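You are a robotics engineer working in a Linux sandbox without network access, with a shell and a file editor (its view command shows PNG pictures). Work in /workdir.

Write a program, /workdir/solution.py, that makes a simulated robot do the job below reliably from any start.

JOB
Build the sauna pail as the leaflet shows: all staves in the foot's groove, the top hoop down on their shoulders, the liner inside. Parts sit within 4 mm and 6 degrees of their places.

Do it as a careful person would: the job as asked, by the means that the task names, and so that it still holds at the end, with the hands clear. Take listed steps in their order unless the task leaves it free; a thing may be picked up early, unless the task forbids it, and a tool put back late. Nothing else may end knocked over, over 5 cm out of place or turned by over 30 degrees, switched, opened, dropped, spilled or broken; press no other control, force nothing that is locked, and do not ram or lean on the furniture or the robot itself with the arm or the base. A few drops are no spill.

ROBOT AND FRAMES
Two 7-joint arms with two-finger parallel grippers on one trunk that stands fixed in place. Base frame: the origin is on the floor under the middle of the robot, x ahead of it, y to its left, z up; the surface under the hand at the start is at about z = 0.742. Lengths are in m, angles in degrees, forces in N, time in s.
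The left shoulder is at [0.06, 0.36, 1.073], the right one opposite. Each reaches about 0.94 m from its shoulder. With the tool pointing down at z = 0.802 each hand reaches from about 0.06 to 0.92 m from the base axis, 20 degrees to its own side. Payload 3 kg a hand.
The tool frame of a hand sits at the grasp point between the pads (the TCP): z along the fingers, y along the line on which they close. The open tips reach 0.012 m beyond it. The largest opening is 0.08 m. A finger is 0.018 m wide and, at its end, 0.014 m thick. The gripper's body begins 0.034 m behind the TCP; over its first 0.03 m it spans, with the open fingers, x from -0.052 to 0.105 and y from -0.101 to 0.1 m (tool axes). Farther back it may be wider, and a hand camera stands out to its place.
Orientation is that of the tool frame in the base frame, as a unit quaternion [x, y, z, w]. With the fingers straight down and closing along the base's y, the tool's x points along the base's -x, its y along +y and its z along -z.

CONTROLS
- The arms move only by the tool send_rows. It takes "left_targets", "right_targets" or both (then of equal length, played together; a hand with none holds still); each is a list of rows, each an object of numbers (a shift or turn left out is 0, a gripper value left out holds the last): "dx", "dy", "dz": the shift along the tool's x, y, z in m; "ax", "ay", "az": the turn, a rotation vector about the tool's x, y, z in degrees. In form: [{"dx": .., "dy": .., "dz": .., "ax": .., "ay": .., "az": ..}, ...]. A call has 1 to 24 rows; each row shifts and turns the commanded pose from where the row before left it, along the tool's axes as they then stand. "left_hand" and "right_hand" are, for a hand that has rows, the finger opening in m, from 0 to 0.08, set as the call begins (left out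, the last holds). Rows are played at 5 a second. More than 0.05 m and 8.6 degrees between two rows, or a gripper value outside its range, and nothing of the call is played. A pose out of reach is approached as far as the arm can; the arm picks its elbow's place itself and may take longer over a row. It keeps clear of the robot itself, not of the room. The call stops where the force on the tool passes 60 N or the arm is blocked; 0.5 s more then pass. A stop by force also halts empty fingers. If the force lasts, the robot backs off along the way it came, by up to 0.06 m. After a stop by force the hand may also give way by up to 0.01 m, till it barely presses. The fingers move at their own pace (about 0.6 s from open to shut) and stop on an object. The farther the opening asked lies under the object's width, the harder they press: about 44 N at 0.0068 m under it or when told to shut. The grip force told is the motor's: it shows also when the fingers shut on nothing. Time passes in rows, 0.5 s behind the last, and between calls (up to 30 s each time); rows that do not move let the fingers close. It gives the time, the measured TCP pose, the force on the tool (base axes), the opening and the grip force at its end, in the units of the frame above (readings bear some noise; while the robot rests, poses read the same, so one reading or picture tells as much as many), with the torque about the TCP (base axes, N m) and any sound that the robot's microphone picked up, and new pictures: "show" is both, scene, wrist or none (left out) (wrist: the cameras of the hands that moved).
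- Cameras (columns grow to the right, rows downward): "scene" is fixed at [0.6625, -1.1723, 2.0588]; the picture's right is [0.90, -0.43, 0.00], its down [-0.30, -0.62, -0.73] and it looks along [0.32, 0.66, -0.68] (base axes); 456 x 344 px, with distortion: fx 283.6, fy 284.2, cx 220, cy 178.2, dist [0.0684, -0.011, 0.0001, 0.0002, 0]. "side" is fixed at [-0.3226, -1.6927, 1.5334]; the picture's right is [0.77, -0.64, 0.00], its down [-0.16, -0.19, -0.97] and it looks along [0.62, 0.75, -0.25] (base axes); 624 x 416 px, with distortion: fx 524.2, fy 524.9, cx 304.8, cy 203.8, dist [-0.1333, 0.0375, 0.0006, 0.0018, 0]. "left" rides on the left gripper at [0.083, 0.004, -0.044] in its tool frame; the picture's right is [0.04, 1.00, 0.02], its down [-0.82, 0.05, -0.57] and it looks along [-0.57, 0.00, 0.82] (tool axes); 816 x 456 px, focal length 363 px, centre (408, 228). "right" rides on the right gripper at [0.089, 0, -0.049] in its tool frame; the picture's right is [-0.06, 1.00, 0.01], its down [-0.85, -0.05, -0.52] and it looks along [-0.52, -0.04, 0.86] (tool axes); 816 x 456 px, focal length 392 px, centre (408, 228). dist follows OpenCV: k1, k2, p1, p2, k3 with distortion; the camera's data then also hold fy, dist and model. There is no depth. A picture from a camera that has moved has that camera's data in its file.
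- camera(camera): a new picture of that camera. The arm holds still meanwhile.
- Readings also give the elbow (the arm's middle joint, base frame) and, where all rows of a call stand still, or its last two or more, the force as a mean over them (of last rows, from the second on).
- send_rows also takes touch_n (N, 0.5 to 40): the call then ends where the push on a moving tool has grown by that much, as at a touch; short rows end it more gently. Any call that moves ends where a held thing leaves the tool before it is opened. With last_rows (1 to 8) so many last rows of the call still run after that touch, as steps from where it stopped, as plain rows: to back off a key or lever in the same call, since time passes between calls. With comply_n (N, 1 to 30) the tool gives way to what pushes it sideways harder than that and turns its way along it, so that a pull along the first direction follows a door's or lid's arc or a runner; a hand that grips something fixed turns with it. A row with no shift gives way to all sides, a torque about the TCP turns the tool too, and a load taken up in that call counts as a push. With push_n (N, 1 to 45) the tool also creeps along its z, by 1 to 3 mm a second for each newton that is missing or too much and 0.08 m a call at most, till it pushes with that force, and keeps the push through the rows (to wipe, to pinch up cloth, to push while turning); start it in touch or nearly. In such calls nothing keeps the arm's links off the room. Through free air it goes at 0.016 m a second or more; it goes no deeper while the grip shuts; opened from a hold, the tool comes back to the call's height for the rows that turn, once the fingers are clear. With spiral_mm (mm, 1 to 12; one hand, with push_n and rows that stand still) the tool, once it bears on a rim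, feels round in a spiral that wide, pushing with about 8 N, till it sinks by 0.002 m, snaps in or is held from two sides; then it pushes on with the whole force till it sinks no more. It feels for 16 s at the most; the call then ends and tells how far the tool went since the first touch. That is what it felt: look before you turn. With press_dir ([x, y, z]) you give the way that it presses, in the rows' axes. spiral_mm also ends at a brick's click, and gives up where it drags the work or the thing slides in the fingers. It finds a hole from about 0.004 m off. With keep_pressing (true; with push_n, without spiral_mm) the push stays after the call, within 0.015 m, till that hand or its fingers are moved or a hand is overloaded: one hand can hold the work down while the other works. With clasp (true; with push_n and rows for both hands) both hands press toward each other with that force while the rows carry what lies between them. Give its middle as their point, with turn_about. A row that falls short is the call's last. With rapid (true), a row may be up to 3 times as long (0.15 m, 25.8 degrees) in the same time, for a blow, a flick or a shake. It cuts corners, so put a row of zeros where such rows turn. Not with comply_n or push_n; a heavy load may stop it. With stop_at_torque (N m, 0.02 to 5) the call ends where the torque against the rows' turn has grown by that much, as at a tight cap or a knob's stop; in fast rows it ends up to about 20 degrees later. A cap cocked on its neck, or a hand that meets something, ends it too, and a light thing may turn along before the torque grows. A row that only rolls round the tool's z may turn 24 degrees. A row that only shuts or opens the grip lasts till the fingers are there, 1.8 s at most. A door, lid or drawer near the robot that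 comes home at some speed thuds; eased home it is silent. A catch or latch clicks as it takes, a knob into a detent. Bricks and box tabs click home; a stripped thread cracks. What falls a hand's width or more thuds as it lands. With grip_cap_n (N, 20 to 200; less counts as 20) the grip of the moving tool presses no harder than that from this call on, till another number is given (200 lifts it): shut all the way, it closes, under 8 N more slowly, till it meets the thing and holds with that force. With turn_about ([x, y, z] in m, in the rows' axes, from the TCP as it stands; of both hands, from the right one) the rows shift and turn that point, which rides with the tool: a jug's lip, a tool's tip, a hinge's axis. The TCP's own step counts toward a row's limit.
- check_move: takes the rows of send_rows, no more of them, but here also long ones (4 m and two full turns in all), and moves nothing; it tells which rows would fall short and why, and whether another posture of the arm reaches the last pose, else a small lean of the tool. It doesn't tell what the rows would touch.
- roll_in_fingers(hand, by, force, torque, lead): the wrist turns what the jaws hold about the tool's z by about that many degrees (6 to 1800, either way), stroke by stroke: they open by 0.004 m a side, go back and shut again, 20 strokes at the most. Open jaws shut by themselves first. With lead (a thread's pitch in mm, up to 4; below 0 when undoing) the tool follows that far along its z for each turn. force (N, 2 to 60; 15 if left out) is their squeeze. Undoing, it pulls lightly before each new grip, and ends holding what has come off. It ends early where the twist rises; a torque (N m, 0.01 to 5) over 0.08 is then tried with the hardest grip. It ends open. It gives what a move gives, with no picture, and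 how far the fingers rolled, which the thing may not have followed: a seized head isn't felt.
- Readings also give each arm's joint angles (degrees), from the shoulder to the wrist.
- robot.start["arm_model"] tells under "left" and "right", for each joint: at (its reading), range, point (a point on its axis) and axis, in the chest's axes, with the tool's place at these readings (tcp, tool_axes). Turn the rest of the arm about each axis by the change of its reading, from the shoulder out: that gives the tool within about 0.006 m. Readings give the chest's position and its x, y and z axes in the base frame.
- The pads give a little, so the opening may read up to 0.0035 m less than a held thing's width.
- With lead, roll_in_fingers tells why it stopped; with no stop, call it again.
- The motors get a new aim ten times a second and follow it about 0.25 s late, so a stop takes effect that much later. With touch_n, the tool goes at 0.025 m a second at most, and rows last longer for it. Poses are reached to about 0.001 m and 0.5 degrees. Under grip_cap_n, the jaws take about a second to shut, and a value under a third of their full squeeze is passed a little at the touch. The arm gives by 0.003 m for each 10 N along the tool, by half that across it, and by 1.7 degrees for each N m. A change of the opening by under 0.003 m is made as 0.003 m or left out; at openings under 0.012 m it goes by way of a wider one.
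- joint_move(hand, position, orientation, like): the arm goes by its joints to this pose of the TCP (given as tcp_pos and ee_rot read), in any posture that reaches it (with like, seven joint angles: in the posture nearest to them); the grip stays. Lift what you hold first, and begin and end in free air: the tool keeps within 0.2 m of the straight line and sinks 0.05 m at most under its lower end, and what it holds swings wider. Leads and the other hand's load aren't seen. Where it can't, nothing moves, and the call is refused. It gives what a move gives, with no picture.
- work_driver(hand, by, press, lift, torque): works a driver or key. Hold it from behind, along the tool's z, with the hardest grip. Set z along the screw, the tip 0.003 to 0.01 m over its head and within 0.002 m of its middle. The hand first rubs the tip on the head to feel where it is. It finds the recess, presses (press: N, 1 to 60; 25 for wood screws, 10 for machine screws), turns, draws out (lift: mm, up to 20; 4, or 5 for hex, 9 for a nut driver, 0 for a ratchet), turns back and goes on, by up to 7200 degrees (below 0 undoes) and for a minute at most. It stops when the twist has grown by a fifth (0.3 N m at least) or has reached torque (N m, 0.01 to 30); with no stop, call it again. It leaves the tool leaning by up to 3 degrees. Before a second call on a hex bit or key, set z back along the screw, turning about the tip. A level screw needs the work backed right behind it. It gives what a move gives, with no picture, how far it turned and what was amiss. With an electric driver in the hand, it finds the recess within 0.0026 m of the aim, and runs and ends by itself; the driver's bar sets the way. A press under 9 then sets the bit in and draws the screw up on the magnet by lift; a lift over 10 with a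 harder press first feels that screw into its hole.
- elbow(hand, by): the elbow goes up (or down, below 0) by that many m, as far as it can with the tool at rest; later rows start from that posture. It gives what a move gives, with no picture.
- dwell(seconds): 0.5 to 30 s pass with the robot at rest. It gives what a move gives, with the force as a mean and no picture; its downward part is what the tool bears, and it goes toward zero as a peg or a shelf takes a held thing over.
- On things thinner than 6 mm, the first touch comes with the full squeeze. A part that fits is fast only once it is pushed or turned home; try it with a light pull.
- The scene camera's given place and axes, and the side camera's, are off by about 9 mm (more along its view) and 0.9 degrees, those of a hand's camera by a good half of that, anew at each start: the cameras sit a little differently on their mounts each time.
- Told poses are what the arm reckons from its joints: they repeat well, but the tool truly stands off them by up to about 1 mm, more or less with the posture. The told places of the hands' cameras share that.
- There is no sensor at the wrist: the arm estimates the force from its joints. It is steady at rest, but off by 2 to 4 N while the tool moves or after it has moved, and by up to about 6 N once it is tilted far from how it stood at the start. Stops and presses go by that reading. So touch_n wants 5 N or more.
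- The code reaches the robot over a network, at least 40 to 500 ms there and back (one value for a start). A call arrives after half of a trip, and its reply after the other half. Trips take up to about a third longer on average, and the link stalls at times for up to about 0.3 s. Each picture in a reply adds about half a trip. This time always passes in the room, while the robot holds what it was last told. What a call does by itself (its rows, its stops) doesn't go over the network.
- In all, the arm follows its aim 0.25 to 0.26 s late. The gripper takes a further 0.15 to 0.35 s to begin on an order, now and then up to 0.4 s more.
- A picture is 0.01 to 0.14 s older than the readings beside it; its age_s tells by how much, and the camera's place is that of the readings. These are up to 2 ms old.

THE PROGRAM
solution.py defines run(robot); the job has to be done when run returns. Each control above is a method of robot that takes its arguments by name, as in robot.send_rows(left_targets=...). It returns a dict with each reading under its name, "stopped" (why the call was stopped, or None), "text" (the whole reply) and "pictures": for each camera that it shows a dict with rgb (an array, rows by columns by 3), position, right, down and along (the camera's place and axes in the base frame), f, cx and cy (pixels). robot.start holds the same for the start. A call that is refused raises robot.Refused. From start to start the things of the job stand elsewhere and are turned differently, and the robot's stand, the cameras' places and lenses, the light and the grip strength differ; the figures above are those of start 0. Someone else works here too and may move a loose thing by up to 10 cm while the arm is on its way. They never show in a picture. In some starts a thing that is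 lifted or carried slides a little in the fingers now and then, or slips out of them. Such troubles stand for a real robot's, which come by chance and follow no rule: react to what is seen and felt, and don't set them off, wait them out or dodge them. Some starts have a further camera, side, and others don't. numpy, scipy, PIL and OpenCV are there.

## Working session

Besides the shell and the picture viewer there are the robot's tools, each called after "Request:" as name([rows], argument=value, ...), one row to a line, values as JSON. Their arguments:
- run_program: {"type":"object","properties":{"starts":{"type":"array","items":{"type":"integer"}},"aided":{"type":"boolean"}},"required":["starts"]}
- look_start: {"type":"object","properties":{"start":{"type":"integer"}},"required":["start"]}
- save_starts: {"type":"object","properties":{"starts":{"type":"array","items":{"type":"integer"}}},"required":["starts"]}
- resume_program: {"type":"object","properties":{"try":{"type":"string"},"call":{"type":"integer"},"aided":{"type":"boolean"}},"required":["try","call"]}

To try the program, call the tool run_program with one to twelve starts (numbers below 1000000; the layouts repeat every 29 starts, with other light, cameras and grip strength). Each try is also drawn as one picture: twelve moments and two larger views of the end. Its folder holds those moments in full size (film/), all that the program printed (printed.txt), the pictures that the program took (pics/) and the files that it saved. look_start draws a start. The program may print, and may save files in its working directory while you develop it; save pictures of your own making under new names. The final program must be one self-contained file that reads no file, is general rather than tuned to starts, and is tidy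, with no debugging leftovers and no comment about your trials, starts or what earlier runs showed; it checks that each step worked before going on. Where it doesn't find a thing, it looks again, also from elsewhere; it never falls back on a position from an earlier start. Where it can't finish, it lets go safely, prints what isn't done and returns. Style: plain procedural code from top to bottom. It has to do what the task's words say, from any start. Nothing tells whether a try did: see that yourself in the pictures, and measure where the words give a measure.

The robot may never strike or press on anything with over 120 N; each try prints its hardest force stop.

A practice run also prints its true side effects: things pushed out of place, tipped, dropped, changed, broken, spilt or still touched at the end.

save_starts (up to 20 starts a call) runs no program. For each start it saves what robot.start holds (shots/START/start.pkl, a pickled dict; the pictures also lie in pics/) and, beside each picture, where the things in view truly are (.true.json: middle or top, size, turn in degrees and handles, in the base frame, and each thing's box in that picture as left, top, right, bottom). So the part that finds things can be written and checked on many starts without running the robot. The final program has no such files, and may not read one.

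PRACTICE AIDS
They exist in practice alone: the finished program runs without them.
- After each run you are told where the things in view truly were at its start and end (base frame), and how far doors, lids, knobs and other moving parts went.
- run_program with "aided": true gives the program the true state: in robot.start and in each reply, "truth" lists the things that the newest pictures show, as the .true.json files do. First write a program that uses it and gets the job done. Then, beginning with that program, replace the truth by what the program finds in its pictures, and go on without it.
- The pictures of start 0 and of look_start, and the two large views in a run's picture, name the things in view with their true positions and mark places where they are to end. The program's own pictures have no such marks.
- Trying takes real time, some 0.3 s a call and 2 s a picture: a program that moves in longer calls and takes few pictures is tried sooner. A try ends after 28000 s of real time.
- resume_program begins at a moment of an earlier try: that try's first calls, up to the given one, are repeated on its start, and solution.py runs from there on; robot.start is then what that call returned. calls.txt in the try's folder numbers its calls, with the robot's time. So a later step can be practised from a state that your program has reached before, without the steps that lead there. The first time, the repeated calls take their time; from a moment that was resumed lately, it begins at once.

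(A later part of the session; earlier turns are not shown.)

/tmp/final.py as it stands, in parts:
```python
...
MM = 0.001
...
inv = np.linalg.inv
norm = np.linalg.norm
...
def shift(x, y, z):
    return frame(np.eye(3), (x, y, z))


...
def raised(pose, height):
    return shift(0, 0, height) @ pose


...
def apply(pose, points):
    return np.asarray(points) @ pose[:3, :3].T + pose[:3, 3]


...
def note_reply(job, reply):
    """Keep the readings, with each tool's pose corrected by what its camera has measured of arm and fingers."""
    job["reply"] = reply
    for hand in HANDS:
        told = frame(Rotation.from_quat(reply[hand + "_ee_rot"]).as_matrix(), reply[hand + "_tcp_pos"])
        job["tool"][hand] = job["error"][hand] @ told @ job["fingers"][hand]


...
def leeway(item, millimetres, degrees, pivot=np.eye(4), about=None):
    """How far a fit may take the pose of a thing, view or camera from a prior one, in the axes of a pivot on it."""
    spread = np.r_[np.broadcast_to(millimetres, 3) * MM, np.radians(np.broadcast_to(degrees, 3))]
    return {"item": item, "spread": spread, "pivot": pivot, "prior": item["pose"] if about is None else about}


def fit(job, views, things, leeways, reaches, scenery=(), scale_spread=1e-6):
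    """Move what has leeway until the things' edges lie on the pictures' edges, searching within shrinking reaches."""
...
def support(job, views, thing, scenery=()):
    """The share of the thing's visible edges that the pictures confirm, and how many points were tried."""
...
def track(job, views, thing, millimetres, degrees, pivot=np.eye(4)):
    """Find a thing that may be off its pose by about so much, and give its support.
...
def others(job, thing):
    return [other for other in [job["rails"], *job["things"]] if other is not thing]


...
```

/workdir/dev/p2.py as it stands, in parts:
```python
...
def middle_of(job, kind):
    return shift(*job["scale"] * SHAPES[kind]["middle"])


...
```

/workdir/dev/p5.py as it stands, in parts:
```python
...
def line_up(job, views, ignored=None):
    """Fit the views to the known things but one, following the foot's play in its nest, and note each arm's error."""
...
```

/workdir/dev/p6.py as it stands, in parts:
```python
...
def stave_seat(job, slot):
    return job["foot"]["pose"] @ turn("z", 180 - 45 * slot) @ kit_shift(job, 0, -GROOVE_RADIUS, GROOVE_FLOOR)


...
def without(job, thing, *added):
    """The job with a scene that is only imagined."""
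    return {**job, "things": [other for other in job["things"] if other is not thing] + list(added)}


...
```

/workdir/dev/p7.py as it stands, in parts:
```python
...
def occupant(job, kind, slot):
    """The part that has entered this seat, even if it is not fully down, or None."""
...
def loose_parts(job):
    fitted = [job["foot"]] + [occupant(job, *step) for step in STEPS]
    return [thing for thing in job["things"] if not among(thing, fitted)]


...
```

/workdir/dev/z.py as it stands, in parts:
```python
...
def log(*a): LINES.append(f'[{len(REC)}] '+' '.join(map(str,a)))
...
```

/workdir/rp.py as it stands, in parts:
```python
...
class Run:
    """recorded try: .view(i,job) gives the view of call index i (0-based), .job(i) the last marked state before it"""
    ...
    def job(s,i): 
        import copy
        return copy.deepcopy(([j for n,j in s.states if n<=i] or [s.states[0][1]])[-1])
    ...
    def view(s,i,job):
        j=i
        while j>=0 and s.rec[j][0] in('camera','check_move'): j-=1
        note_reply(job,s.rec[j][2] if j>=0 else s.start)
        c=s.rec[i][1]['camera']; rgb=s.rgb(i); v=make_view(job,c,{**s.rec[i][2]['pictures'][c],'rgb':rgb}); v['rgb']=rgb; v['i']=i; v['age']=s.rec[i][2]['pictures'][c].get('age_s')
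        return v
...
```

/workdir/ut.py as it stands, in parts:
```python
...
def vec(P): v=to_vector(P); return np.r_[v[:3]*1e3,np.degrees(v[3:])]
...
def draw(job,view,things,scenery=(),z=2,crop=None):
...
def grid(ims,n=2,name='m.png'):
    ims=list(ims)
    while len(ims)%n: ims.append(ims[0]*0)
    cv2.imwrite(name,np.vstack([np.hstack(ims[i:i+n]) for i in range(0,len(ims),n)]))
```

```bash
cd /workdir && awk -F'[][]' '$2>=38 && $2<=134' runs/022_start29/log.txt | grep -v cand | sed -E 's/  +/ /g' | cut -c1-210; sed -n 66,92p runs/022_start29/calls.txt | cut -c1-160
```

```text
[38] foot [0.8 0.79] [array([-3.7 , -4.68, -5.4 , 0.56, 0.27, -0.45]), array([ 0.61, 1.1 , -1.42, 0.41, 0.17, 0.05])]
[38] handle [0.77 0.31 0.25 0.25 0.25 0.24 0.24 0.21]
[38] handle [0.8 0.31 0.26 0.26 0.25 0.25 0.24 0.21]
[38] handle [0.81 0.31 0.26 0.26 0.26 0.25 0.24 0.21]
[38] pads [ 0.65 -0.04 -0.12 0. -0. -0.12] (0.8871061769809684, 52.0)
[38] pads [-0.27 -0.05 0.1 -0. -0. 0.04] (0.900630771603981, 52.0)
[38] scale 0.9997221127200481 [array([-3.68, -4.34, -5.43, 0.61, 0.27, -0.47]), array([ 1.08, 1.47, -1.8 , 0.43, 0.11, 0.1 ])]
[38] ===== handle 0 right w 36 cost 5.3 [-140. 76. -180.] [ 0.9 -0.15 0.91 -10.85 -5.68 -29.48] [ 0.87 -0.28 0.92 -10.97 -5.76 -29.42]
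[42] views [-0.18 0.07 -0.17 0.01 0.02 0. 0. 0. ] [0. 0. 0.]
[42] check ha 0.74/66/0.0
[45] views [ 0.16 -0.18 -0.58 0.01 0.02 0.02 0.51 5.5 ] [-0.03 -0.1 -0. ]
[45] check ha 0.77/92/0.1
[45] target [ 0.78 158.5 ]
[52] views [ 0.18 -0.24 -0.54 0.01 0.02 0.02 0. 0. ] [ -0.02 0.43 0.25 -0.08 -0. 0.04 0.71 151. ] [ 0.08 -0.11 -0.01]
[52] held 0.87 [ 0.41 0.77 -0.13 -0.26 -0.09 0.02] [ 0.83 101.5 ] [ 0.88 125. ]
[56] views [-0.07 -0.22 -0.7 0.02 0.01 0.02 0. 0. ] [ -0.01 0.52 0.35 -0.1 0. 0.04 0.71 151. ] [ 0.1 -0.1 -0.02]
[56] held 0.85 [ 2.75 0.03 1.73 0.35 -4.1 -0.34] [ 0.83 108. ] [ 0.84 122.5 ]
[59] stop r 115.3 stopped in row 11 (right hand): touch [-0.5, -0.5, 1.0] 0.0358 
[59] depth (0, 0) -0.7
[65] views [ 0.05 -0.36 -0.54 0.01 -0. 0.03 0. 0. ] [ 0.03 0.61 0.35 -0.09 0.02 0.03 0.69 135. ] [ 0.09 -0.04 -0.01]
[65] rest 0.82 [ 0.76 83. ] [ 0.83 113.5 ]
[65] misfit [ 0.1 -0.8 -0.8 0.2]
[65] ===== stave 1 right w 7 cost 2.9 [-140. -115. -180.] [ 0.71 -0.12 0.85 79.05 14.72 -2.85] [ 0.83 -0.33 0.86 34. 8.34 -12.4 ]
[68] views [ 0.08 0.16 0.04 -0. 0.05 0. 0. 0. ] [ 0. 0. -0.]
[68] check st 0.92/94/0.0 st 0.91/86/0.1 st 0.87/87/0.0 ho 0.85/198/0.1
[71] views [ 0.14 0.01 -0.06 0.01 0.04 -0.01 0.74 23. ] [ 0.03 -0.11 -0.03]
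[71] check st 0.91/102/0.1 st 0.88/84/0.0 st 0.85/74/0.0 ho 0.85/107/0.0
[71] target [ 0.93 197. ]
[78] views [ 0.02 -0.35 0.22 0. 0.02 0.01 0.79 109. ] [ 0.06 0.68 0.63 -0.1 0.04 0.04 0.74 178. ] [ 0.26 -0.09 -0.02]
[78] held 0.57 [-5.41 -0.55 -6.9 -3.46 5.49 0.41] [ 0.49 51. ] [ 0.58 99. ]
[78] FAILED True
[78] PUT DOWN [-139.78 -114.63 0.28 -0.07 0.04 -179.97]
[82] views [-0. -0.1 0.03 -0.02 0.04 0.04 0. 0. ] [ 0.22 0.65 0.76 -0.08 0.05 0.02 0.72 178. ] [ 0.11 -0.04 0.01]
[82] held 0.5 [ 3.06 1.18 6.39 -5.76 1.28 1.87] [ 0.39 63. ] [ 0.55 83.5 ]
[84] stop r 157.4 stopped in row 17 (right hand): touch [1.8, 0.3, 1.8] 0.0034 
[85] stop r 158.7 stopped in row 3 (right hand): touch l [1.3, -0.1, 1.7] 0.0034 
[91] views [ 0.11 0.03 -0.07 0.01 0.05 0.05 0. 0. ] [ 0.28 0.64 0.84 -0.08 0.07 0.03 0.71 128. ] [ 0.1 -0.07 -0. ]
[91] rest 0.48 [ 0.49 83.5 ] [ 0.44 105.5 ]
[91] LOST stave [-135.1 -135.64 96.01 -8.14 -16.56 -178.97]
[91] misfit [247.9 90.9 95.1 46.5]
[91] ===== search
[100] views [ 0.4 -0.24 -0.06 0.03 0.03 0.01 0.85 205.5 ] [ 0.31 -0.14 -0.18 -0.02 0.03 0.01 0.89 188.5 ] [-0.02 -0.06 0.01]
[100] check st 0.92/126/0.0 st 0.87/158/0.0 st 0.91/147/0.0 st 0.85/164/0.1 st 0.48/271/0.1 st 0.84/234/0.0 ho 0.87/483/0.0 li 0.77/24/0.1
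[100] rest 0.33 [ 0.23 98. ] [ 0.51 103. ] [ 0.23 98. ]
[100] SEARCHED [-135.1 -135.64] {'stave': 0, 'hoop': 0, 'liner': 0} [array([-131., -156., -9., 13., -3., -3.])]
[100] ===== stave 1 right w 7 cost 4.6 [-131. -156. -3.] [ 0.65 -0.1 0.84 70.78 -45.97 0.34] [ 0.84 -0.32 0.86 214.03 23.46 -34.77]
[100] SLOW 64
[103] views [ 0.22 0.35 0.13 -0.02 -0.02 0.03 0.85 236.5 ] [-0.06 -0.08 0.02]
[103] check st 0.87/114/0.0 st 0.86/55/0.0 st 0.85/42/0.0 st 0.80/60/0.1 st 0.49/85/0.1 st 0.70/54/0.0 st 0.42/100/0.2
[106] views [ -0.13 0.33 0.25 -0. -0.05 0.07 0.86 226.5 ] [-0.12 -0.29 0.04]
[106] check st 0.82/32/0.1 st 0.52/6/0.1 st 0.54/8/0.1 st 0.45/76/0.2 st 0.60/24/0.2 st 0.34/97/0.1
[106] LOST stave [-130.72 -155.84 -8.68 13.35 -2.66 -3.02]
[106] FAILED False
[108] misfit [281.1 -14.2 -10.6 138.4]
[108] ===== search
[118] views [ -0.21 0.11 -0.22 0.02 -0.02 0.03 0.84 209.5 ] [ 0.03 -0. -0.29 -0.03 -0.02 0. 0.86 188. ] [-0.02 -0.02 -0.01]
[118] check st 0.91/100/0.1 st 0.89/175/0.0 st 0.91/146/0.0 st 0.82/154/0.0 st 0.47/271/0.4 st 0.85/210/0.0 ho 0.89/470/0.1 li 0.78/28/0.1
[118] rest 0.62 [ 0.54 106. ] [ 0.7 100.5] [ 0.56 104. ]
[118] SEARCHED [-130.72 -155.84] {'stave': 0, 'hoop': 0, 'liner': 0} [array([-131., -157., -4., 16., -3., -3.])]
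[118] ===== stave 1 right w 7 cost 5.4 [-131. -157. -3.] [ 0.65 -0.09 0.84 69.33 -46.82 -1.83] [ 0.83 -0.33 0.86 214.01 23.45 -34.78]
[121] views [ 0.42 0.28 -0.01 -0.01 -0.05 0.01 0.83 238.5 ] [-0.03 -0. -0. ]
[121] check st 0.83/120/0.0 st 0.86/58/0.0 st 0.84/40/0.0 st 0.77/64/0.1 st 0.60/82/0.1 st 0.71/58/0.1 st 0.40/100/0.2
[124] views [ 0.88 0.29 -0.13 -0.03 -0.05 -0.03 0.86 226. ] [-0.03 0.11 -0.01]
[124] check st 0.85/38/0.2 st 0.61/9/0.0 st 0.66/14/0.1 st 0.43/86/0.2 st 0.63/31/0.1 st 0.40/100/0.3
[124] REVERSED 0.5 0.55
[124] FAILED False
[126] misfit [281.3 -8.2 96.2 171.2]
[126] ===== stave 1 left w 7 cost 18.5 stop [-125. -191. 3.] [ 0.67 -0.11 0.76 -41.91 -47.62 152.24] [ 0.74 -0.03 0.85 -55.98 -6.67 -4.44]
[126] HANDOVER ('stave', 'right', 0, 57.5, -30, 2) ('stave', 'left', 0, 7.4, -8, 0) [ 0.66 -0.11 0.82 -13.13 12.5 40.66] [ 0.62 -0.02 1.04 90. 65. -0. ] [ 0.62 0.04 1.07 4.17 -54.59 -9.37]
[129] views [ 0.32 0.47 -0.4 -0.09 0.01 -0.03 0.44 8.5 ] [-0.08 -0.13 -0.02]
[129] check st 0.82/38/0.1 st 0.15/8/0.0 ho 0.84/77/0.0 st 0.36/93/0.2
[132] views [-0.6 1.1 -0.33 -0.05 -0.02 -0.06 0. 0. ] [0. 0. 0.]
[132] check ho 0.47/20/0.2 st 0.40/70/0.1
[132] REVERSED 0.52 0.59
[132] FAILED False
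[134] misfit [106.5 6. 110.6 177.5]
[134] ===== stave 1 right w 7 cost 3.7 [ 140. -115. 180.] [ 0.66 -0.4 0.85 78.99 7.85 -1.57] [ 0.82 -0.33 0.86 34.02 4.43 -6.6 ]
66 130.4 s send_rows
67 131.6 s dwell
68 131.8 s camera
69 133.6 s send_rows
70 134.8 s dwell
71 135.0 s camera
72 137.7 s send_rows
73 139.0 s send_rows
74 140.2 s send_rows
75 143.7 s send_rows
76 144.9 s dwell
77 145.1 s camera
78 145.3 s camera
79 149.1 s send_rows
80 150.2 s dwell
81 150.4 s camera
82 150.7 s camera
83 153.4 s send_rows
84 157.4 s send_rows
85 158.7 s send_rows
86 160.0 s send_rows
87 161.3 s send_rows
88 162.4 s send_rows
89 163.6 s dwell
90 163.8 s camera
91 164.0 s camera
92 170.3 s send_rows
```

```bash
cd /workdir && awk -F'[][]' '($2>=30 && $2<=130) || ($2>=294 && $2<=370)' runs/022_start46/log.txt | grep -v -E "cand|check|views" | sed -E 's/  +/ /g' | cut -c1-190; cat sv.py
```

```text
[38] foot [0.73 0.73] [array([ 1.94, -1.63, 2.12, 0.05, -0.09, 0.75]), array([-2.94, -1.35, -8.49, -0.22, 0.12, 0.22])]
[38] handle [0.65 0.27 0.24 0.23 0.2 0.2 0.19 0.17]
[38] handle [0.71 0.29 0.25 0.23 0.2 0.2 0.18 0.18]
[38] handle [0.73 0.29 0.25 0.23 0.21 0.2 0.18 0.18]
[38] pads [ 0.41 -0.07 -0.52 0. 0. -0.13] (0.8821448734775237, 46.0)
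[38] pads [ 0.46 0.13 -1.06 -0. 0. 0.16] (0.8950333470587007, 52.0)
[38] scale 1.0264294314695415 [array([ 2.02, -2.11, 2.4 , -0.04, -0.11, 0.74]), array([-3.58, -1.06, -8.97, -0.19, 0.19, 0.25])]
[38] ===== handle 0 right w 37 cost 3.6 [ 143. -117. -0.] [ 0.7 -0.25 0.91 8.95 -3.87 24.75] [ 0.86 -0.08 0.91 188.97 3.88 -24.66]
[45] target [ 0.79 273.5 ]
[53] held 0.76 [ 0.65 0.02 -0.53 0.26 -0.18 0.05] [ 0.73 125. ] [ 0.77 115. ]
[58] held 0.77 [-0.4 0.07 -0.04 0.03 0.23 -0.06] [ 0.75 126. ] [ 0.77 118.5 ]
[61] stop r 137.0 stopped in row 11 (right hand): touch [-0.3, 0.2, 1.7] 0.0364 
[61] depth (0, 0) 0.1
[67] rest 0.76 [ 0.74 123. ] [ 0.76 111.5 ]
[67] misfit [ 0.5 -0.9 -0.7 0.5]
[67] ===== stave 1 right w 8 cost 1.9 [135. -76. 167.] [ 0.74 -0.25 0.85 85.59 24.95 -1.95] [ 0.84 -0.14 0.85 53.98 20.2 -14.67]
[67] elbow [-10.5, 65.7, 57.6, 60.5, -66.2, 56.3, -144.9]
[68] elbow [12.5, 51.2, 11.1, 64.3, -18.3, 41.8, -160.2]
[74] target [ 0.83 167. ]
[77] stop r 167.2 stopped in row 4 (right hand): the held thing left the tool; the commanded pose is now the measured one [0.3, 0.6, -0.8] 0.0 
[77] FAILED False
[83] rest 0.36 [ 0.28 87.5 ] [ 0.42 98. ]
[83] LOST stave [131.54 -77.08 66.33 -2.84 -9.26 169.08]
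[83] misfit [154. 61.9 63.5 34.9]
[83] ===== search
[92] rest 0.27 [ 0.22 81. ] [ 0.25 84. ] [ 0.29 87.5 ]
[92] SEARCHED [131.54 -77.08] {'stave': 0, 'hoop': 0, 'liner': 0} [array([ 129., -103., 22., 7., 124., 126.])]
[92] ===== stave 1 left w 8 cost 13.9 stop [ 129. -103. 126.] [ 0.81 -0.23 0.77 -85.43 -5.53 89.12] [ 0.66 -0.12 0.84 8.97 -0.02 0.03]
[92] HANDOVER ('stave', 'right', 180, 57.5, -8, 1) ('stave', 'left', 180, 7.4, 0, 0) [ 0.73 -0.24 0.78 3.48 1.55 -8.63] [ 0.62 -0.02 1.02 90. 53. -0. ] [ 0.62 0.03 1.07 0. -45. -0. ]
[98] target [ 0.75 204. ]
[106] held 0.63 [-1.99 0.71 -0.67 0.95 -1.34 0.19] [ 0.64 34. ] [ 0.58 70. ]
[109] LOST stave [ -86.74 -160.65 255.72 32.28 -37.83 -94.61]
[112] FAILED True
[112] PUT DOWN [ 128.57 -103.22 21.82 7. 124.11 125.84]
[116] held 0.68 [ 0.36 -0.15 0.15 -0.25 -0.14 0.13] [ 0.75 34. ] [ 0.6 72. ]
[121] held 0.77 [-0.19 0.02 0.48 0.25 1.31 0.18] [ 0.76 34. ] [ 0.73 75. ]
[124] stop r 270.6 stopped in row 9 (right hand): touch l [-0.4, -0.2, 1.0] 0.0561 
[124] depth (0, 0) 1.3
[130] rest 0.79 [ 0.87 115. ] [ 0.68 101.5 ]
[130] misfit [153.8 -31.6 26.4 122.8]
[130] ===== search
[294] rest 0.67 [ 0.79 57.5 ] [ 0.53 69. ]
[294] misfit [ 1. -1.1 -1. 0.5]
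[294] ===== stave 3 right w 8 cost 0.5 [-143. -118. -180.] [ 0.65 0.03 0.84 99.16 0. -0.01] [ 0.75 -0.15 0.85 -35.99 -0.02 0.03]
[300] target [ 0.89 201. ]
[307] held 0.79 [ 0.22 -0.61 -0.1 -1.61 -0.22 -0.08] [ 0.78 59.5 ] [ 0.75 82.5 ]
[312] held 0.81 [-0.05 0.05 -0.17 -0.09 0.01 -0.08] [ 0.88 59.5 ] [ 0.71 87. ]
[315] stop r 662.2 stopped in row 10 (right hand): touch [1.6, 0.9, 0.5] 0.0068 
[315] depth (0, 0) 1.0
[321] rest 0.68 [ 0.7 81.5] [ 0.61 75. ]
[321] misfit [1.4 3.3 3.5 0.5]
[321] ===== press
[327] press right 15 [-0.9 1.35 3.27] [ 46.99 -47.04 124.91] [-36.09 -0.02 0.03] end [0.21 0.79 0.81] [-0.6, 1.2, 10.7]
[332] rest 0.64 [ 0.64 81.5 ] [ 0.59 75. ]
[332] misfit [1.5 3.7 4. 0.5]
[332] ===== press
[338] press right 18 [-1.11 1.51 3.73] [ 47. -47.06 124.91] [-36.09 -0.02 0.03] end [0.55 1.26 0.53] [-1.0, 1.8, 11.3]
[343] rest 0.65 [ 0.67 83.5 ] [ 0.59 76. ]
[343] misfit [1.4 4. 4.1 0.3]
[343] ===== press
[349] press right 21 [-0.91 1.34 3.97] [ 47.02 -47. 124.91] [-36.05 -0.02 0.03] end [ 1.06 1.22 -0.02] [-2.9, 2.7, 14.0]
[354] rest 0.64 [ 0.64 81.5 ] [ 0.6 76. ]
[354] misfit [1.4 4. 4.2 0.4]
[354] ===== stave 3 right w 8 cost 0.0 [ 47. -49. 45.] [ 0.75 -0.15 0.85 143.76 -0.24 -0.29] [ 0.75 -0.15 0.85 143.94 -0.02 0.03]
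[360] target [ 0.66 122. ]
[363] stop r 739.8 stopped in row 3 (right hand): the held thing left the tool; the commanded pose is now the measured one [0.1, -0.6, 0.1] 0.0 
[363] FAILED False
[369] rest 0.69 [ 0.74 59.5 ] [ 0.6 69. ]
[369] misfit [0.5 3.6 4.7 2.1]
[369] ===== press
# python3 sv.py RUN a b [scale]: calls a..b and their pictures
from rp import *
R=Run(sys.argv[1]); z=float(sys.argv[2]); ims=[]
for rng in sys.argv[3:]:
  a,b=(list(map(int,rng.split('-')))*2)[:2]
  for i in range(a,min(b+1,len(R.rec))):
    n,k,r=R.rec[i]
    if n=='camera':
        im=cv2.resize(R.rgb(i)[...,::-1],(int(816*z),int(456*z)),interpolation=cv2.INTER_AREA); cv2.putText(im,f"{i}{k['camera'][0]}",(4,18),0,.6,(0,255,255),2); ims.append(im)
    elif n!='dwell':
        h=k.get('hand') or ('left' if 'left_targets' in k else 'right')
        print(i,n[:5],h[0],[(len(y) if isinstance(y,list) else round(y,3) if isinstance(y,float) else y) for x,y in k.items()],r[h+'_tcp_pos'],r[h+'_gripper_width'],r[h+'_grip_force'],r[h+'_wrist_force'],(r['stopped'] or '')[:50])
if ims: grid(ims,min(len(ims),2 if z>.55 else 3))
```

```bash
cd /workdir && python3 sv.py 022_start29 0.9 71-91
```

```text
71 send_ r [8, 8] [0.7121, -0.1222, 0.8526] 0.0238 0.1 [0.1, -1.3, 1.8] 
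72 send_ r [1, 0.0] [0.7123, -0.1222, 0.8525] 0.0067 44.9 [1.1, -1.5, 1.6] 
73 send_ r [3] [0.712, -0.1229, 0.8827] 0.0059 45.0 [2.3, -0.7, -1.5] 
74 send_ r [14] [0.8316, -0.3348, 1.0575] 0.0056 44.8 [0.6, -1.6, 0.9] 
78 send_ r [9] [0.7123, -0.1247, 1.0503] 0.0034 45.1 [1.1, -1.6, 0.4] 
82 send_ r [5] [0.7118, -0.1246, 0.9568] 0.0034 44.8 [0.8, -1.2, 0.6] 
83 send_ r [18, 8] [0.712, -0.1234, 0.8882] 0.0034 45.1 [1.8, 0.3, 1.8] stopped in row 17 (right hand): the force on the t
84 send_ r [24, 7] [0.7121, -0.1238, 0.8882] 0.0034 45.2 [1.3, -0.1, 1.7] stopped in row 3 (right hand): the force on the to
85 send_ r [1, 0.017] [0.7122, -0.1238, 0.8884] 0.0174 0.2 [1.6, 0.0, 1.6] 
86 send_ r [3] [0.7066, -0.1224, 0.9169] 0.0174 0.0 [0.6, -1.0, 1.8] 
87 send_ r [2] [0.7067, -0.123, 0.9785] 0.0174 0.0 [0.5, -0.4, 0.5] 
91 send_ r [22, 0.08] [0.6851, -0.0355, 1.0183] 0.0801 0.0 [1.0, -1.4, 0.4] 
```

View /workdir/m.png

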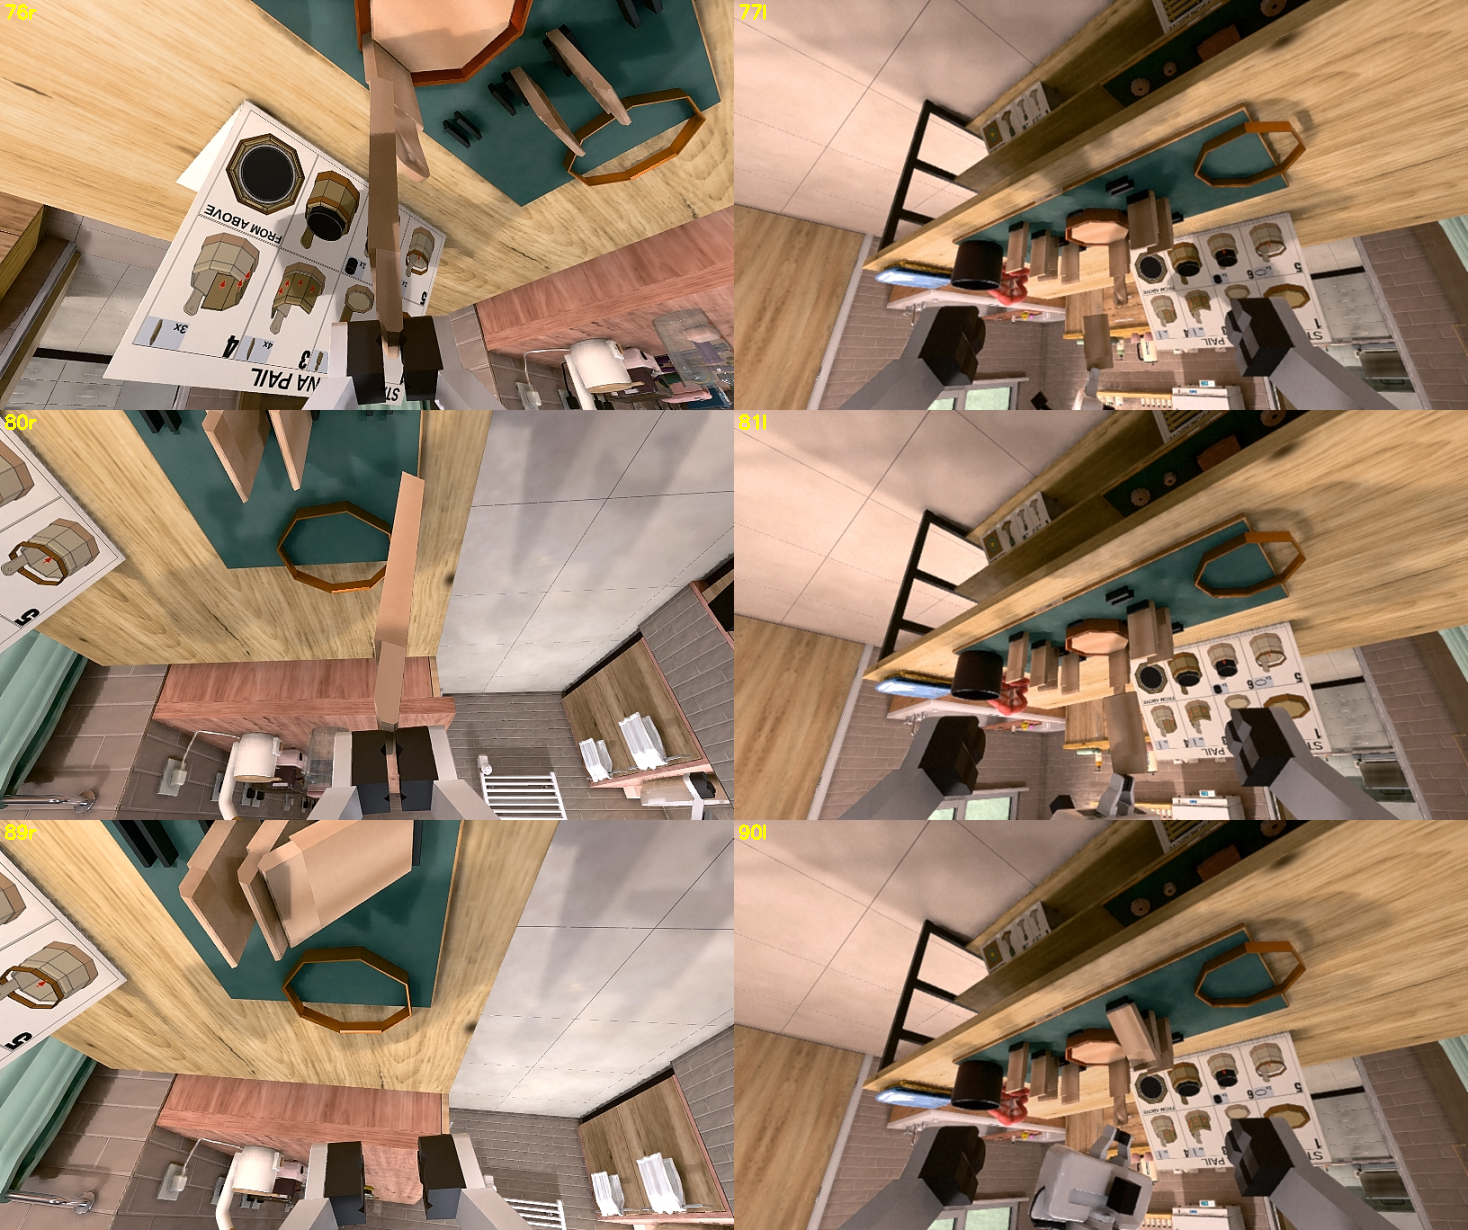

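```bash
cd /workdir && cat > t38.py <<'EOF'
import glob,re,numpy as np,sys
for f in sorted(glob.glob('runs/0[12]*/log.txt')):
    L=open(f).read().split('\n'); out=[]; cur='';n=0
    for l in L:
        if '=====' in l: cur=' '.join(l.split()[2:7]); 
        m=re.match(r'\[(\d+)\] held ([\d.]+) \[([^\]]*)\]',l)
        if m:
            n+=1; v=np.array(m[3].split(),float)
            if np.hypot(v[0],v[2])>2.2 or abs(v[4])>2.5: out.append(f'   {m[1]} {cur} q{m[2]} x{v[0]:.1f} z{v[2]:.1f} rx{v[3]:.1f} ry{v[4]:.1f}')
        if 'left the tool' in l: out.append('   '+l.split()[0]+' '+cur+' OUT '+' '.join(l.split()[4:8]))
    if out: print(f.split('/')[1],n); print('\n'.join(out[:9]))
EOF
python3 t38.py | head -120
```

```text
012_start3 16
   425 stave 5 right w 7 q0.71 x-1.9 z5.4 rx1.3 ry-0.2
   429 stave 5 right w 7 q0.67 x-1.2 z2.1 rx0.2 ry0.9
013_start13 18
   243 stave 5 right w 55 q0.55 x4.4 z-3.9 rx0.3 ry-0.5
   248 stave 5 right w 55 q0.7 x-1.8 z-1.4 rx-0.9 ry0.8
013_start7 8
   84 stave 1 right w 8 q0.85 x-0.3 z2.4 rx-1.2 ry0.3
   [162] stave 4 left w 8 OUT stopped in row 4
014_start13 22
   188 stave 7 right w 7 q0.83 x1.9 z-3.7 rx-1.5 ry-0.1
   321 hoop None left w 2 q0.75 x-1.5 z3.4 rx-4.4 ry1.1
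   382 liner None right w 4 q0.72 x0.6 z-2.4 rx-2.2 ry1.1
014_start2 6
   [153] stave 1 right w 8 OUT stopped in row 4
014_start7 40
   229 stave 7 left w 7 q0.89 x-1.4 z1.8 rx-1.7 ry0.1
   328 stave 7 left w 7 q0.89 x-1.2 z1.9 rx-1.8 ry0.0
   427 stave 7 left w 7 q0.89 x-1.4 z1.8 rx-1.8 ry-0.1
   665 liner None right w 4 q0.84 x-2.0 z-0.9 rx-2.0 ry0.8
016_start1 24
   410 liner None right w 4 q0.73 x-2.3 z-1.2 rx-1.9 ry0.9
016_start12 22
   400 liner None right w 4 q0.66 x-0.5 z-3.1 rx-2.3 ry1.4
016_start17 25
   446 liner None right w 4 q0.69 x-3.8 z-0.3 rx2.4 ry1.2
016_start2 28
   52 handle 0 right w 38 q0.81 x-1.9 z1.4 rx0.1 ry1.6
016_start9 28
   [216] stave 7 left w 8 OUT stopped in row 3
   426 hoop None left w 2 q0.8 x1.8 z3.1 rx-3.2 ry-0.8
   513 liner None right w 4 q0.6 x-2.0 z0.9 rx0.0 ry1.4
017_start0 25
   386 liner None right w 4 q0.63 x2.4 z-4.3 rx-3.0 ry0.4
   418 liner None right w 4 q0.67 x-0.3 z-3.3 rx1.9 ry-0.1
017_start11 22
   194 stave 7 left w 8 q0.8 x-1.5 z1.8 rx0.2 ry0.8
   380 liner None right w 4 q0.75 x-1.4 z-2.5 rx-2.4 ry0.7
017_start13 22
   305 hoop None left w 2 q0.73 x0.6 z3.9 rx3.1 ry-1.3
   393 liner None right w 4 q0.78 x0.7 z-2.3 rx-2.1 ry0.9
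017_start14 20
   [276] hoop None right w 2 OUT stopped in row 7
   400 liner None right w 4 q0.75 x-3.1 z-0.9 rx2.3 ry0.8
017_start15 24
   378 liner None right w 4 q0.73 x-0.3 z-2.8 rx-2.1 ry0.1
017_start16 24
   244 stave 5 right w 4 q0.76 x1.1 z-2.7 rx-2.1 ry0.1
   249 stave 5 right w 4 q0.69 x-0.8 z2.4 rx-0.1 ry-0.4
   427 liner None right w 4 q0.73 x-1.1 z-2.1 rx-2.5 ry0.9
017_start3 23
   [276] hoop None right w 2 OUT stopped in row 5
   [301] hoop None right w 2 OUT stopped in row 5
   387 liner None right w 4 q0.62 x1.8 z-5.9 rx2.5 ry1.1
   419 liner None right w 4 q0.54 x-2.7 z-1.8 rx-2.5 ry1.1
017_start4 22
   308 hoop None left w 2 q0.82 x0.7 z3.9 rx2.9 ry-2.6
   388 liner None right w 4 q0.66 x1.1 z-2.0 rx-2.0 ry0.6
017_start6 20
   392 liner None right w 4 q0.81 x2.3 z0.2 rx-1.8 ry-0.4
017_start7 24
   81 stave 1 right w 7 q0.86 x-0.2 z2.3 rx-1.4 ry0.2
   [159] stave 4 left w 7 OUT stopped in row 3
017_start8 23
   374 liner None right w 4 q0.65 x-2.0 z-2.5 rx-2.3 ry0.8
020_start32 24
   56 handle 0 right w 6 q0.6 x-2.5 z4.3 rx-2.4 ry0.7
   62 handle 0 right w 6 q0.64 x4.8 z11.6 rx-0.3 ry-0.6
   67 handle 0 right w 6 q0.7 x1.5 z3.4 rx0.5 ry-0.1
   75 handle 0 right w 6 q0.76 x1.1 z3.8 rx0.3 ry0.0
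020_start43 22
   56 handle 0 right w 6 q0.62 x2.6 z1.1 rx2.4 ry-1.4
   316 hoop None right w 2 q0.81 x-0.1 z4.7 rx-2.2 ry0.1
020_start45 26
   245 stave 5 right w 4 q0.72 x1.5 z-1.9 rx-1.3 ry-0.1
021_start45 16
   245 stave 5 right w 4 q0.71 x2.6 z-2.0 rx-0.4 ry-0.3
022_start29 8
   56 handle 0 right w 36 q0.85 x2.8 z1.7 rx0.3 ry-4.1
   78 stave 1 right w 7 q0.57 x-5.4 z-6.9 rx-3.5 ry5.5
   82 stave 1 right w 7 q0.5 x3.1 z6.4 rx-5.8 ry1.3
022_start30 24
   353 hoop None left w 2 q0.79 x-0.1 z4.7 rx-3.8 ry-0.0
022_start31 24
   400 liner None right w 4 q0.6 x1.3 z-1.8 rx-0.6 ry0.3
022_start39 20
   339 liner None right w 4 q0.65 x-3.2 z-1.9 rx0.4 ry0.7
022_start46 40
   [77] stave 1 right w 8 OUT stopped in row 4
   [363] stave 3 right w 8 OUT stopped in row 3
   535 stave 3 right w 8 q0.78 x-1.0 z2.6 rx-0.0 ry-0.1
022_start47 21
   [49] handle 0 right w 6 OUT stopped in row 6
   [354] hoop None left w 2 OUT stopped in row 3
   382 hoop None left w 2 q0.81 x1.3 z3.5 rx4.2 ry-1.3
```

```bash
cd /workdir
awk -F'[][]' '($2>=294 && $2<=345) || ($2>=780 && $2<=800)' runs/022_start46/log.txt | grep -E "views|inspect" | sed -E 's/  +/ /g' | cut -c1-190
cat > t39.py <<'EOF'
from rp import *
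import ut
R=Run('022_start46'); job=R.job(321); part=occupant(job,'stave',3)
V=line_up(job,[R.view(i,job) for i in (319,320)],part)
seat=stave_seat(job,3)
for name,p in (('found',part['pose']),('seat',seat)):
    t={'kind':'stave','pose':p}; sc=without(job,part)
    fit(sc,V,[t],[leeway(t,(1.5,1.5,4),(2,2,1),middle_of(job,'stave'))],(4,3,2),others(job,part)); print(name,vec(inv(seat)@t['pose']),[support(job,[v],t,others(job,part)) for v in V])
c=apply(seat,[0,0.03,0.05])
grid([draw(job,V[0],job['things'],z=2,crop=(c,760,760)),draw(job,V[1],job['things'],z=4,crop=(c,760,760))])
EOF
python3 t39.py
```

```text
[294] views [ 0.2 0.53 0.5 -0.16 0.07 -0.01 0.8 183.5 ] [ -1.35 1.85 -0.27 -0.25 -0.14 0.04 0.56 145.5 ] [ 0.1 -0.3 0.05]
[297] views [ 0.02 1.3 -0.16 -0.06 0.07 -0.03 0.76 85.5 ] [ 0.22 -0.21 0.02]
[300] views [ 0.02 1.1 -0.56 -0.04 0.08 -0.01 0.8 58. ] [ 0.2 -0.17 0.01]
[307] views [ 0.3 0.58 -0.22 -0.05 0.06 -0.07 0.68 175.5 ] [ -1.43 2.03 -0.17 -0.27 -0.16 0.03 0.55 187. ] [ 0.05 -0.06 -0.07]
[312] views [ 0.06 0.34 0.34 -0.02 0.02 -0.07 0.8 171. ] [ -1.49 2.1 -0.21 -0.23 -0.16 -0.02 0.61 183. ] [ 0.04 0.1 -0.01]
[321] views [ 0.15 0.39 -0.05 0.02 0.05 -0.06 0.68 181. ] [ -1.53 2.4 -0.14 -0.25 -0.17 -0.03 0.59 172.5 ] [ 0. 0.04 -0.06]
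[325] views [ 0.09 0.44 0.44 0.04 0.01 -0.08 0.79 174.5 ] [-0.09 0.19 -0.03]
[332] views [ 0.07 0.42 0.03 0.03 0.02 -0.06 0.67 169.5 ] [ -1.57 2.65 -0.16 -0.26 -0.17 -0.08 0.61 171.5 ] [ 0.02 0.02 -0.06]
[336] views [ 0.11 0.39 0.56 0.05 -0.01 -0.07 0.8 174.5 ] [-0.08 0.19 -0.02]
[343] views [ 0.06 0.3 -0.12 0.04 0.02 -0.06 0.69 170. ] [ -1.54 2.82 -0.19 -0.27 -0.17 -0.1 0.6 171.5 ] [-0. 0.05 -0.02]
[788] views [-0.17 1.26 -0.32 -0.02 0.16 -0.18 0.64 73.5 ] [ -0.67 3.07 0.1 -0.28 -0.04 -0.1 0.65 104. ] [-0.16 0.11 -0.12]
[788] ===== inspect
[797] views [ 0.31 0.72 0.23 -0.01 0.2 -0.06 0.7 106. ] [ -0.22 1.15 0.16 -0.08 0.13 -0.11 0.71 129.5 ] [-0.37 0.47 -0.17]
[797] inspect ('handle', 0) [ 0.76 249.5 ] [ 0.4 -0.3 -0.2 0.4]
[797] inspect ('stave', 1) [ 0.69 179. ] [ 0.5 -0.3 -0.1 0.5]
[797] inspect ('stave', 2) [ 0.76 207.5 ] [ 0.4 -0.1 0. 0.4]
[797] inspect ('stave', 3) [ 0.77 196.5 ] [0.6 0.3 0.5 0.5]
[797] inspect ('stave', 4) [ 0.82 234.5 ] [ 0.6 -0.1 0. 0.3]
[797] inspect ('stave', 7) [ 0.77 164. ] [ 0.4 -0.6 -0.5 0.4]
[797] inspect ('stave', 6) [ 0.82 209. ] [0.2 0.3 0.4 0.3]
[797] inspect ('stave', 5) [ 0.85 184.5 ] [0.3 0.6 0.7 0.3]
views [  0.23   0.31  -0.2    0.03   0.05  -0.04   0.66 170.5 ] [ -1.52   2.62  -0.16  -0.26  -0.17  -0.06   0.6  171.5 ] [ 0.08  0.01 -0.04]
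found [-1.02  0.89  3.81  0.11 -0.47 -0.02] [(0.6963725768681176, 81.5), (0.6168582740472505, 76.0)]
seat [-0.3   0.68  0.66  0.12 -0.18 -0.01] [(0.7056791479026334, 80.5), (0.5037698638593161, 72.5)]
```

View /workdir/m.png

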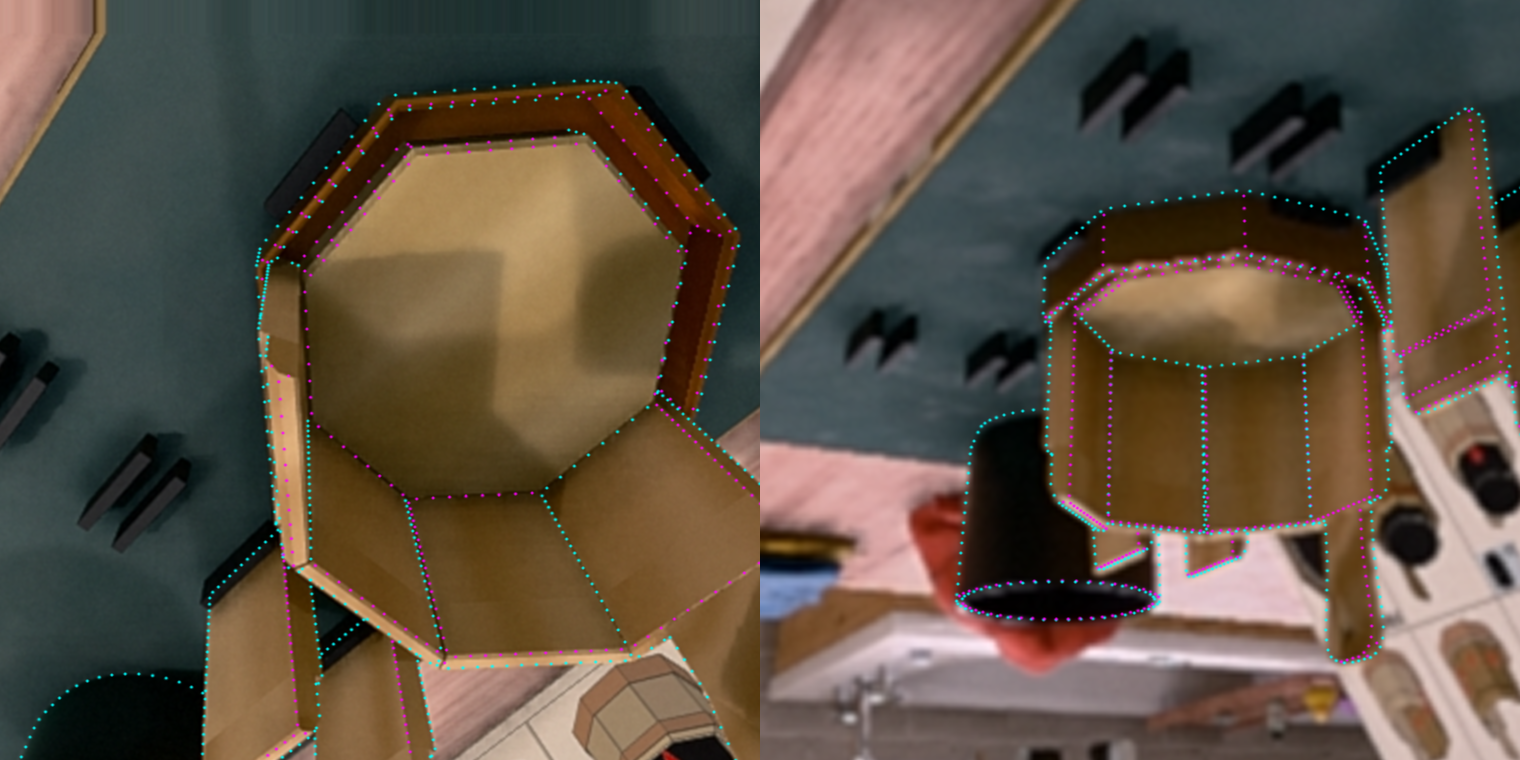

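```bash
cd /workdir && cat > t40.py <<'EOF'
from rp import *
import ut
ut.log=lambda *a:None
R=Run('022_start29'); job=R.job(65)
part=min(loose_parts(job),key=lambda t:norm(vec(inv(job['board'])@t['pose'])[:2]-(-140,-115)))
line_up(job,[R.view(70,job)]); note_reply(job,R.rec[71][2]); hold=inv(job['tool']['right'])@part['pose']
ims=[]
for ids in ((76,77),(80,81)):
    V=line_up(job,[R.view(i,job) for i in ids],part); tool=V[0]['pose']; best=(0,None)
    for drop in (0,4,8,12,16,20):
      for k in range(2):
        t0=time.time(); part['pose']=raised(tool@hold,-drop*MM)
        q=track(job,V,part,(3,0.6,3),(4,6,1),inv(part['pose'])@tool@shift(0,0,0.008))
        print(ids,drop,round(q,2),vec(inv(tool)@part['pose']@inv(hold)),'tcp in part',(inv(part['pose'])@tool)[:3,3]*1e3,round(time.time()-t0,1))
        if q>best[0]: best=(q,part['pose'])
    part['pose']=best[1]; c=apply(part['pose'],[0,0,.07])
    ims+=[draw(job,V[0],[part],z=1.2,crop=(c,400,500)),draw(job,V[1],[part],z=4,crop=(c,400,500))]
grid(ims,4)
EOF
python3 t40.py
```

```text
(76, 77) 0 0.56 [-1.05 -0.62  0.55 -4.18  3.5   0.13] tcp in part [-13.9    1.82  99.26] 0.1
(76, 77) 0 0.74 [ 1.74  0.12 13.94 -4.07  6.31  0.76] tcp in part [-16.17   2.04 112.7 ] 0.1
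(76, 77) 4 0.75 [ 2.13  0.14 14.1  -4.09  5.96  0.72] tcp in part [-15.77   2.04 113.01] 0.1
(76, 77) 4 0.65 [ 0.26 -0.24  8.2  -4.24  5.55  0.35] tcp in part [-15.36   2.   106.84] 0.1
(76, 77) 8 0.77 [ 2.33  0.15 14.31 -4.01  5.83  0.87] tcp in part [-15.64   2.03 113.29] 0.1
(76, 77) 8 0.77 [ 2.25  0.08 14.46 -3.9   5.97  1.2 ] tcp in part [-15.8    2.1  113.38] 0.1
(76, 77) 12 0.77 [ 2.31  0.1  14.62 -3.91  5.95  1.16] tcp in part [-15.79   2.09 113.56] 0.1
(76, 77) 12 0.77 [ 2.3   0.12 14.58 -3.93  5.95  1.09] tcp in part [-15.79   2.07 113.52] 0.1
(76, 77) 16 0.75 [ 2.72  0.5  14.67 -4.27  5.6  -0.12] tcp in part [-15.33   1.75 113.79] 0.1
(76, 77) 16 0.77 [ 2.57  0.22 14.66 -4.02  5.72  0.77] tcp in part [-15.51   1.99 113.71] 0.1
(76, 77) 20 0.75 [ 2.75  0.4  14.82 -4.15  5.59  0.26] tcp in part [-15.36   1.84 113.94] 0.1
(76, 77) 20 0.75 [ 3.06  0.51 14.83 -4.28  5.19 -0.11] tcp in part [-14.97   1.76 114.09] 0.1
(80, 81) 0 0.49 [ -2.78  -1.49  -1.35 -10.29   6.52   0.49] tcp in part [-14.76   2.34  96.6 ] 0.1
(80, 81) 0 0.52 [ -0.67  -1.02   5.28 -11.92   6.22   0.19] tcp in part [-15.17   3.23 103.48] 0.1
(80, 81) 4 0.55 [  1.88  -0.93   9.58 -12.92   5.33  -0.16] tcp in part [-14.16   4.22 108.32] 0.1
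(80, 81) 4 0.55 [  1.73  -0.9    9.77 -12.96   5.57  -0.23] tcp in part [-14.41   4.23 108.44] 0.1
(80, 81) 8 0.66 [  5.     0.22  17.13 -11.61   6.66   2.81] tcp in part [-14.38   4.62 116.54] 0.1
(80, 81) 8 0.4 [ 0.85  0.13  0.78 -9.44  1.09 -0.03] tcp in part [-12.14   1.17 100.1 ] 0.1
(80, 81) 12 0.56 [  3.94   1.19  16.56 -10.93   7.11   1.33] tcp in part [-15.3    3.23 115.85] 0.1
(80, 81) 12 0.66 [  5.32   0.88  17.96 -12.66   5.46   0.54] tcp in part [-13.96   4.32 117.56] 0.1
(80, 81) 16 0.52 [  7.28   2.17  17.96 -12.16   4.24  -0.44] tcp in part [-11.79   2.82 118.52] 0.1
(80, 81) 16 0.54 [  4.55   2.45  18.06 -11.35   6.13   0.55] tcp in part [-15.02   2.38 117.71] 0.1
(80, 81) 20 0.52 [  4.     2.93  17.78 -10.49   6.78   0.7 ] tcp in part [-15.66   1.57 117.33] 0.1
(80, 81) 20 0.46 [ 5.24  2.17 17.93 -4.25 10.7   0.34] tcp in part [-15.81   0.36 117.65] 0.1
```

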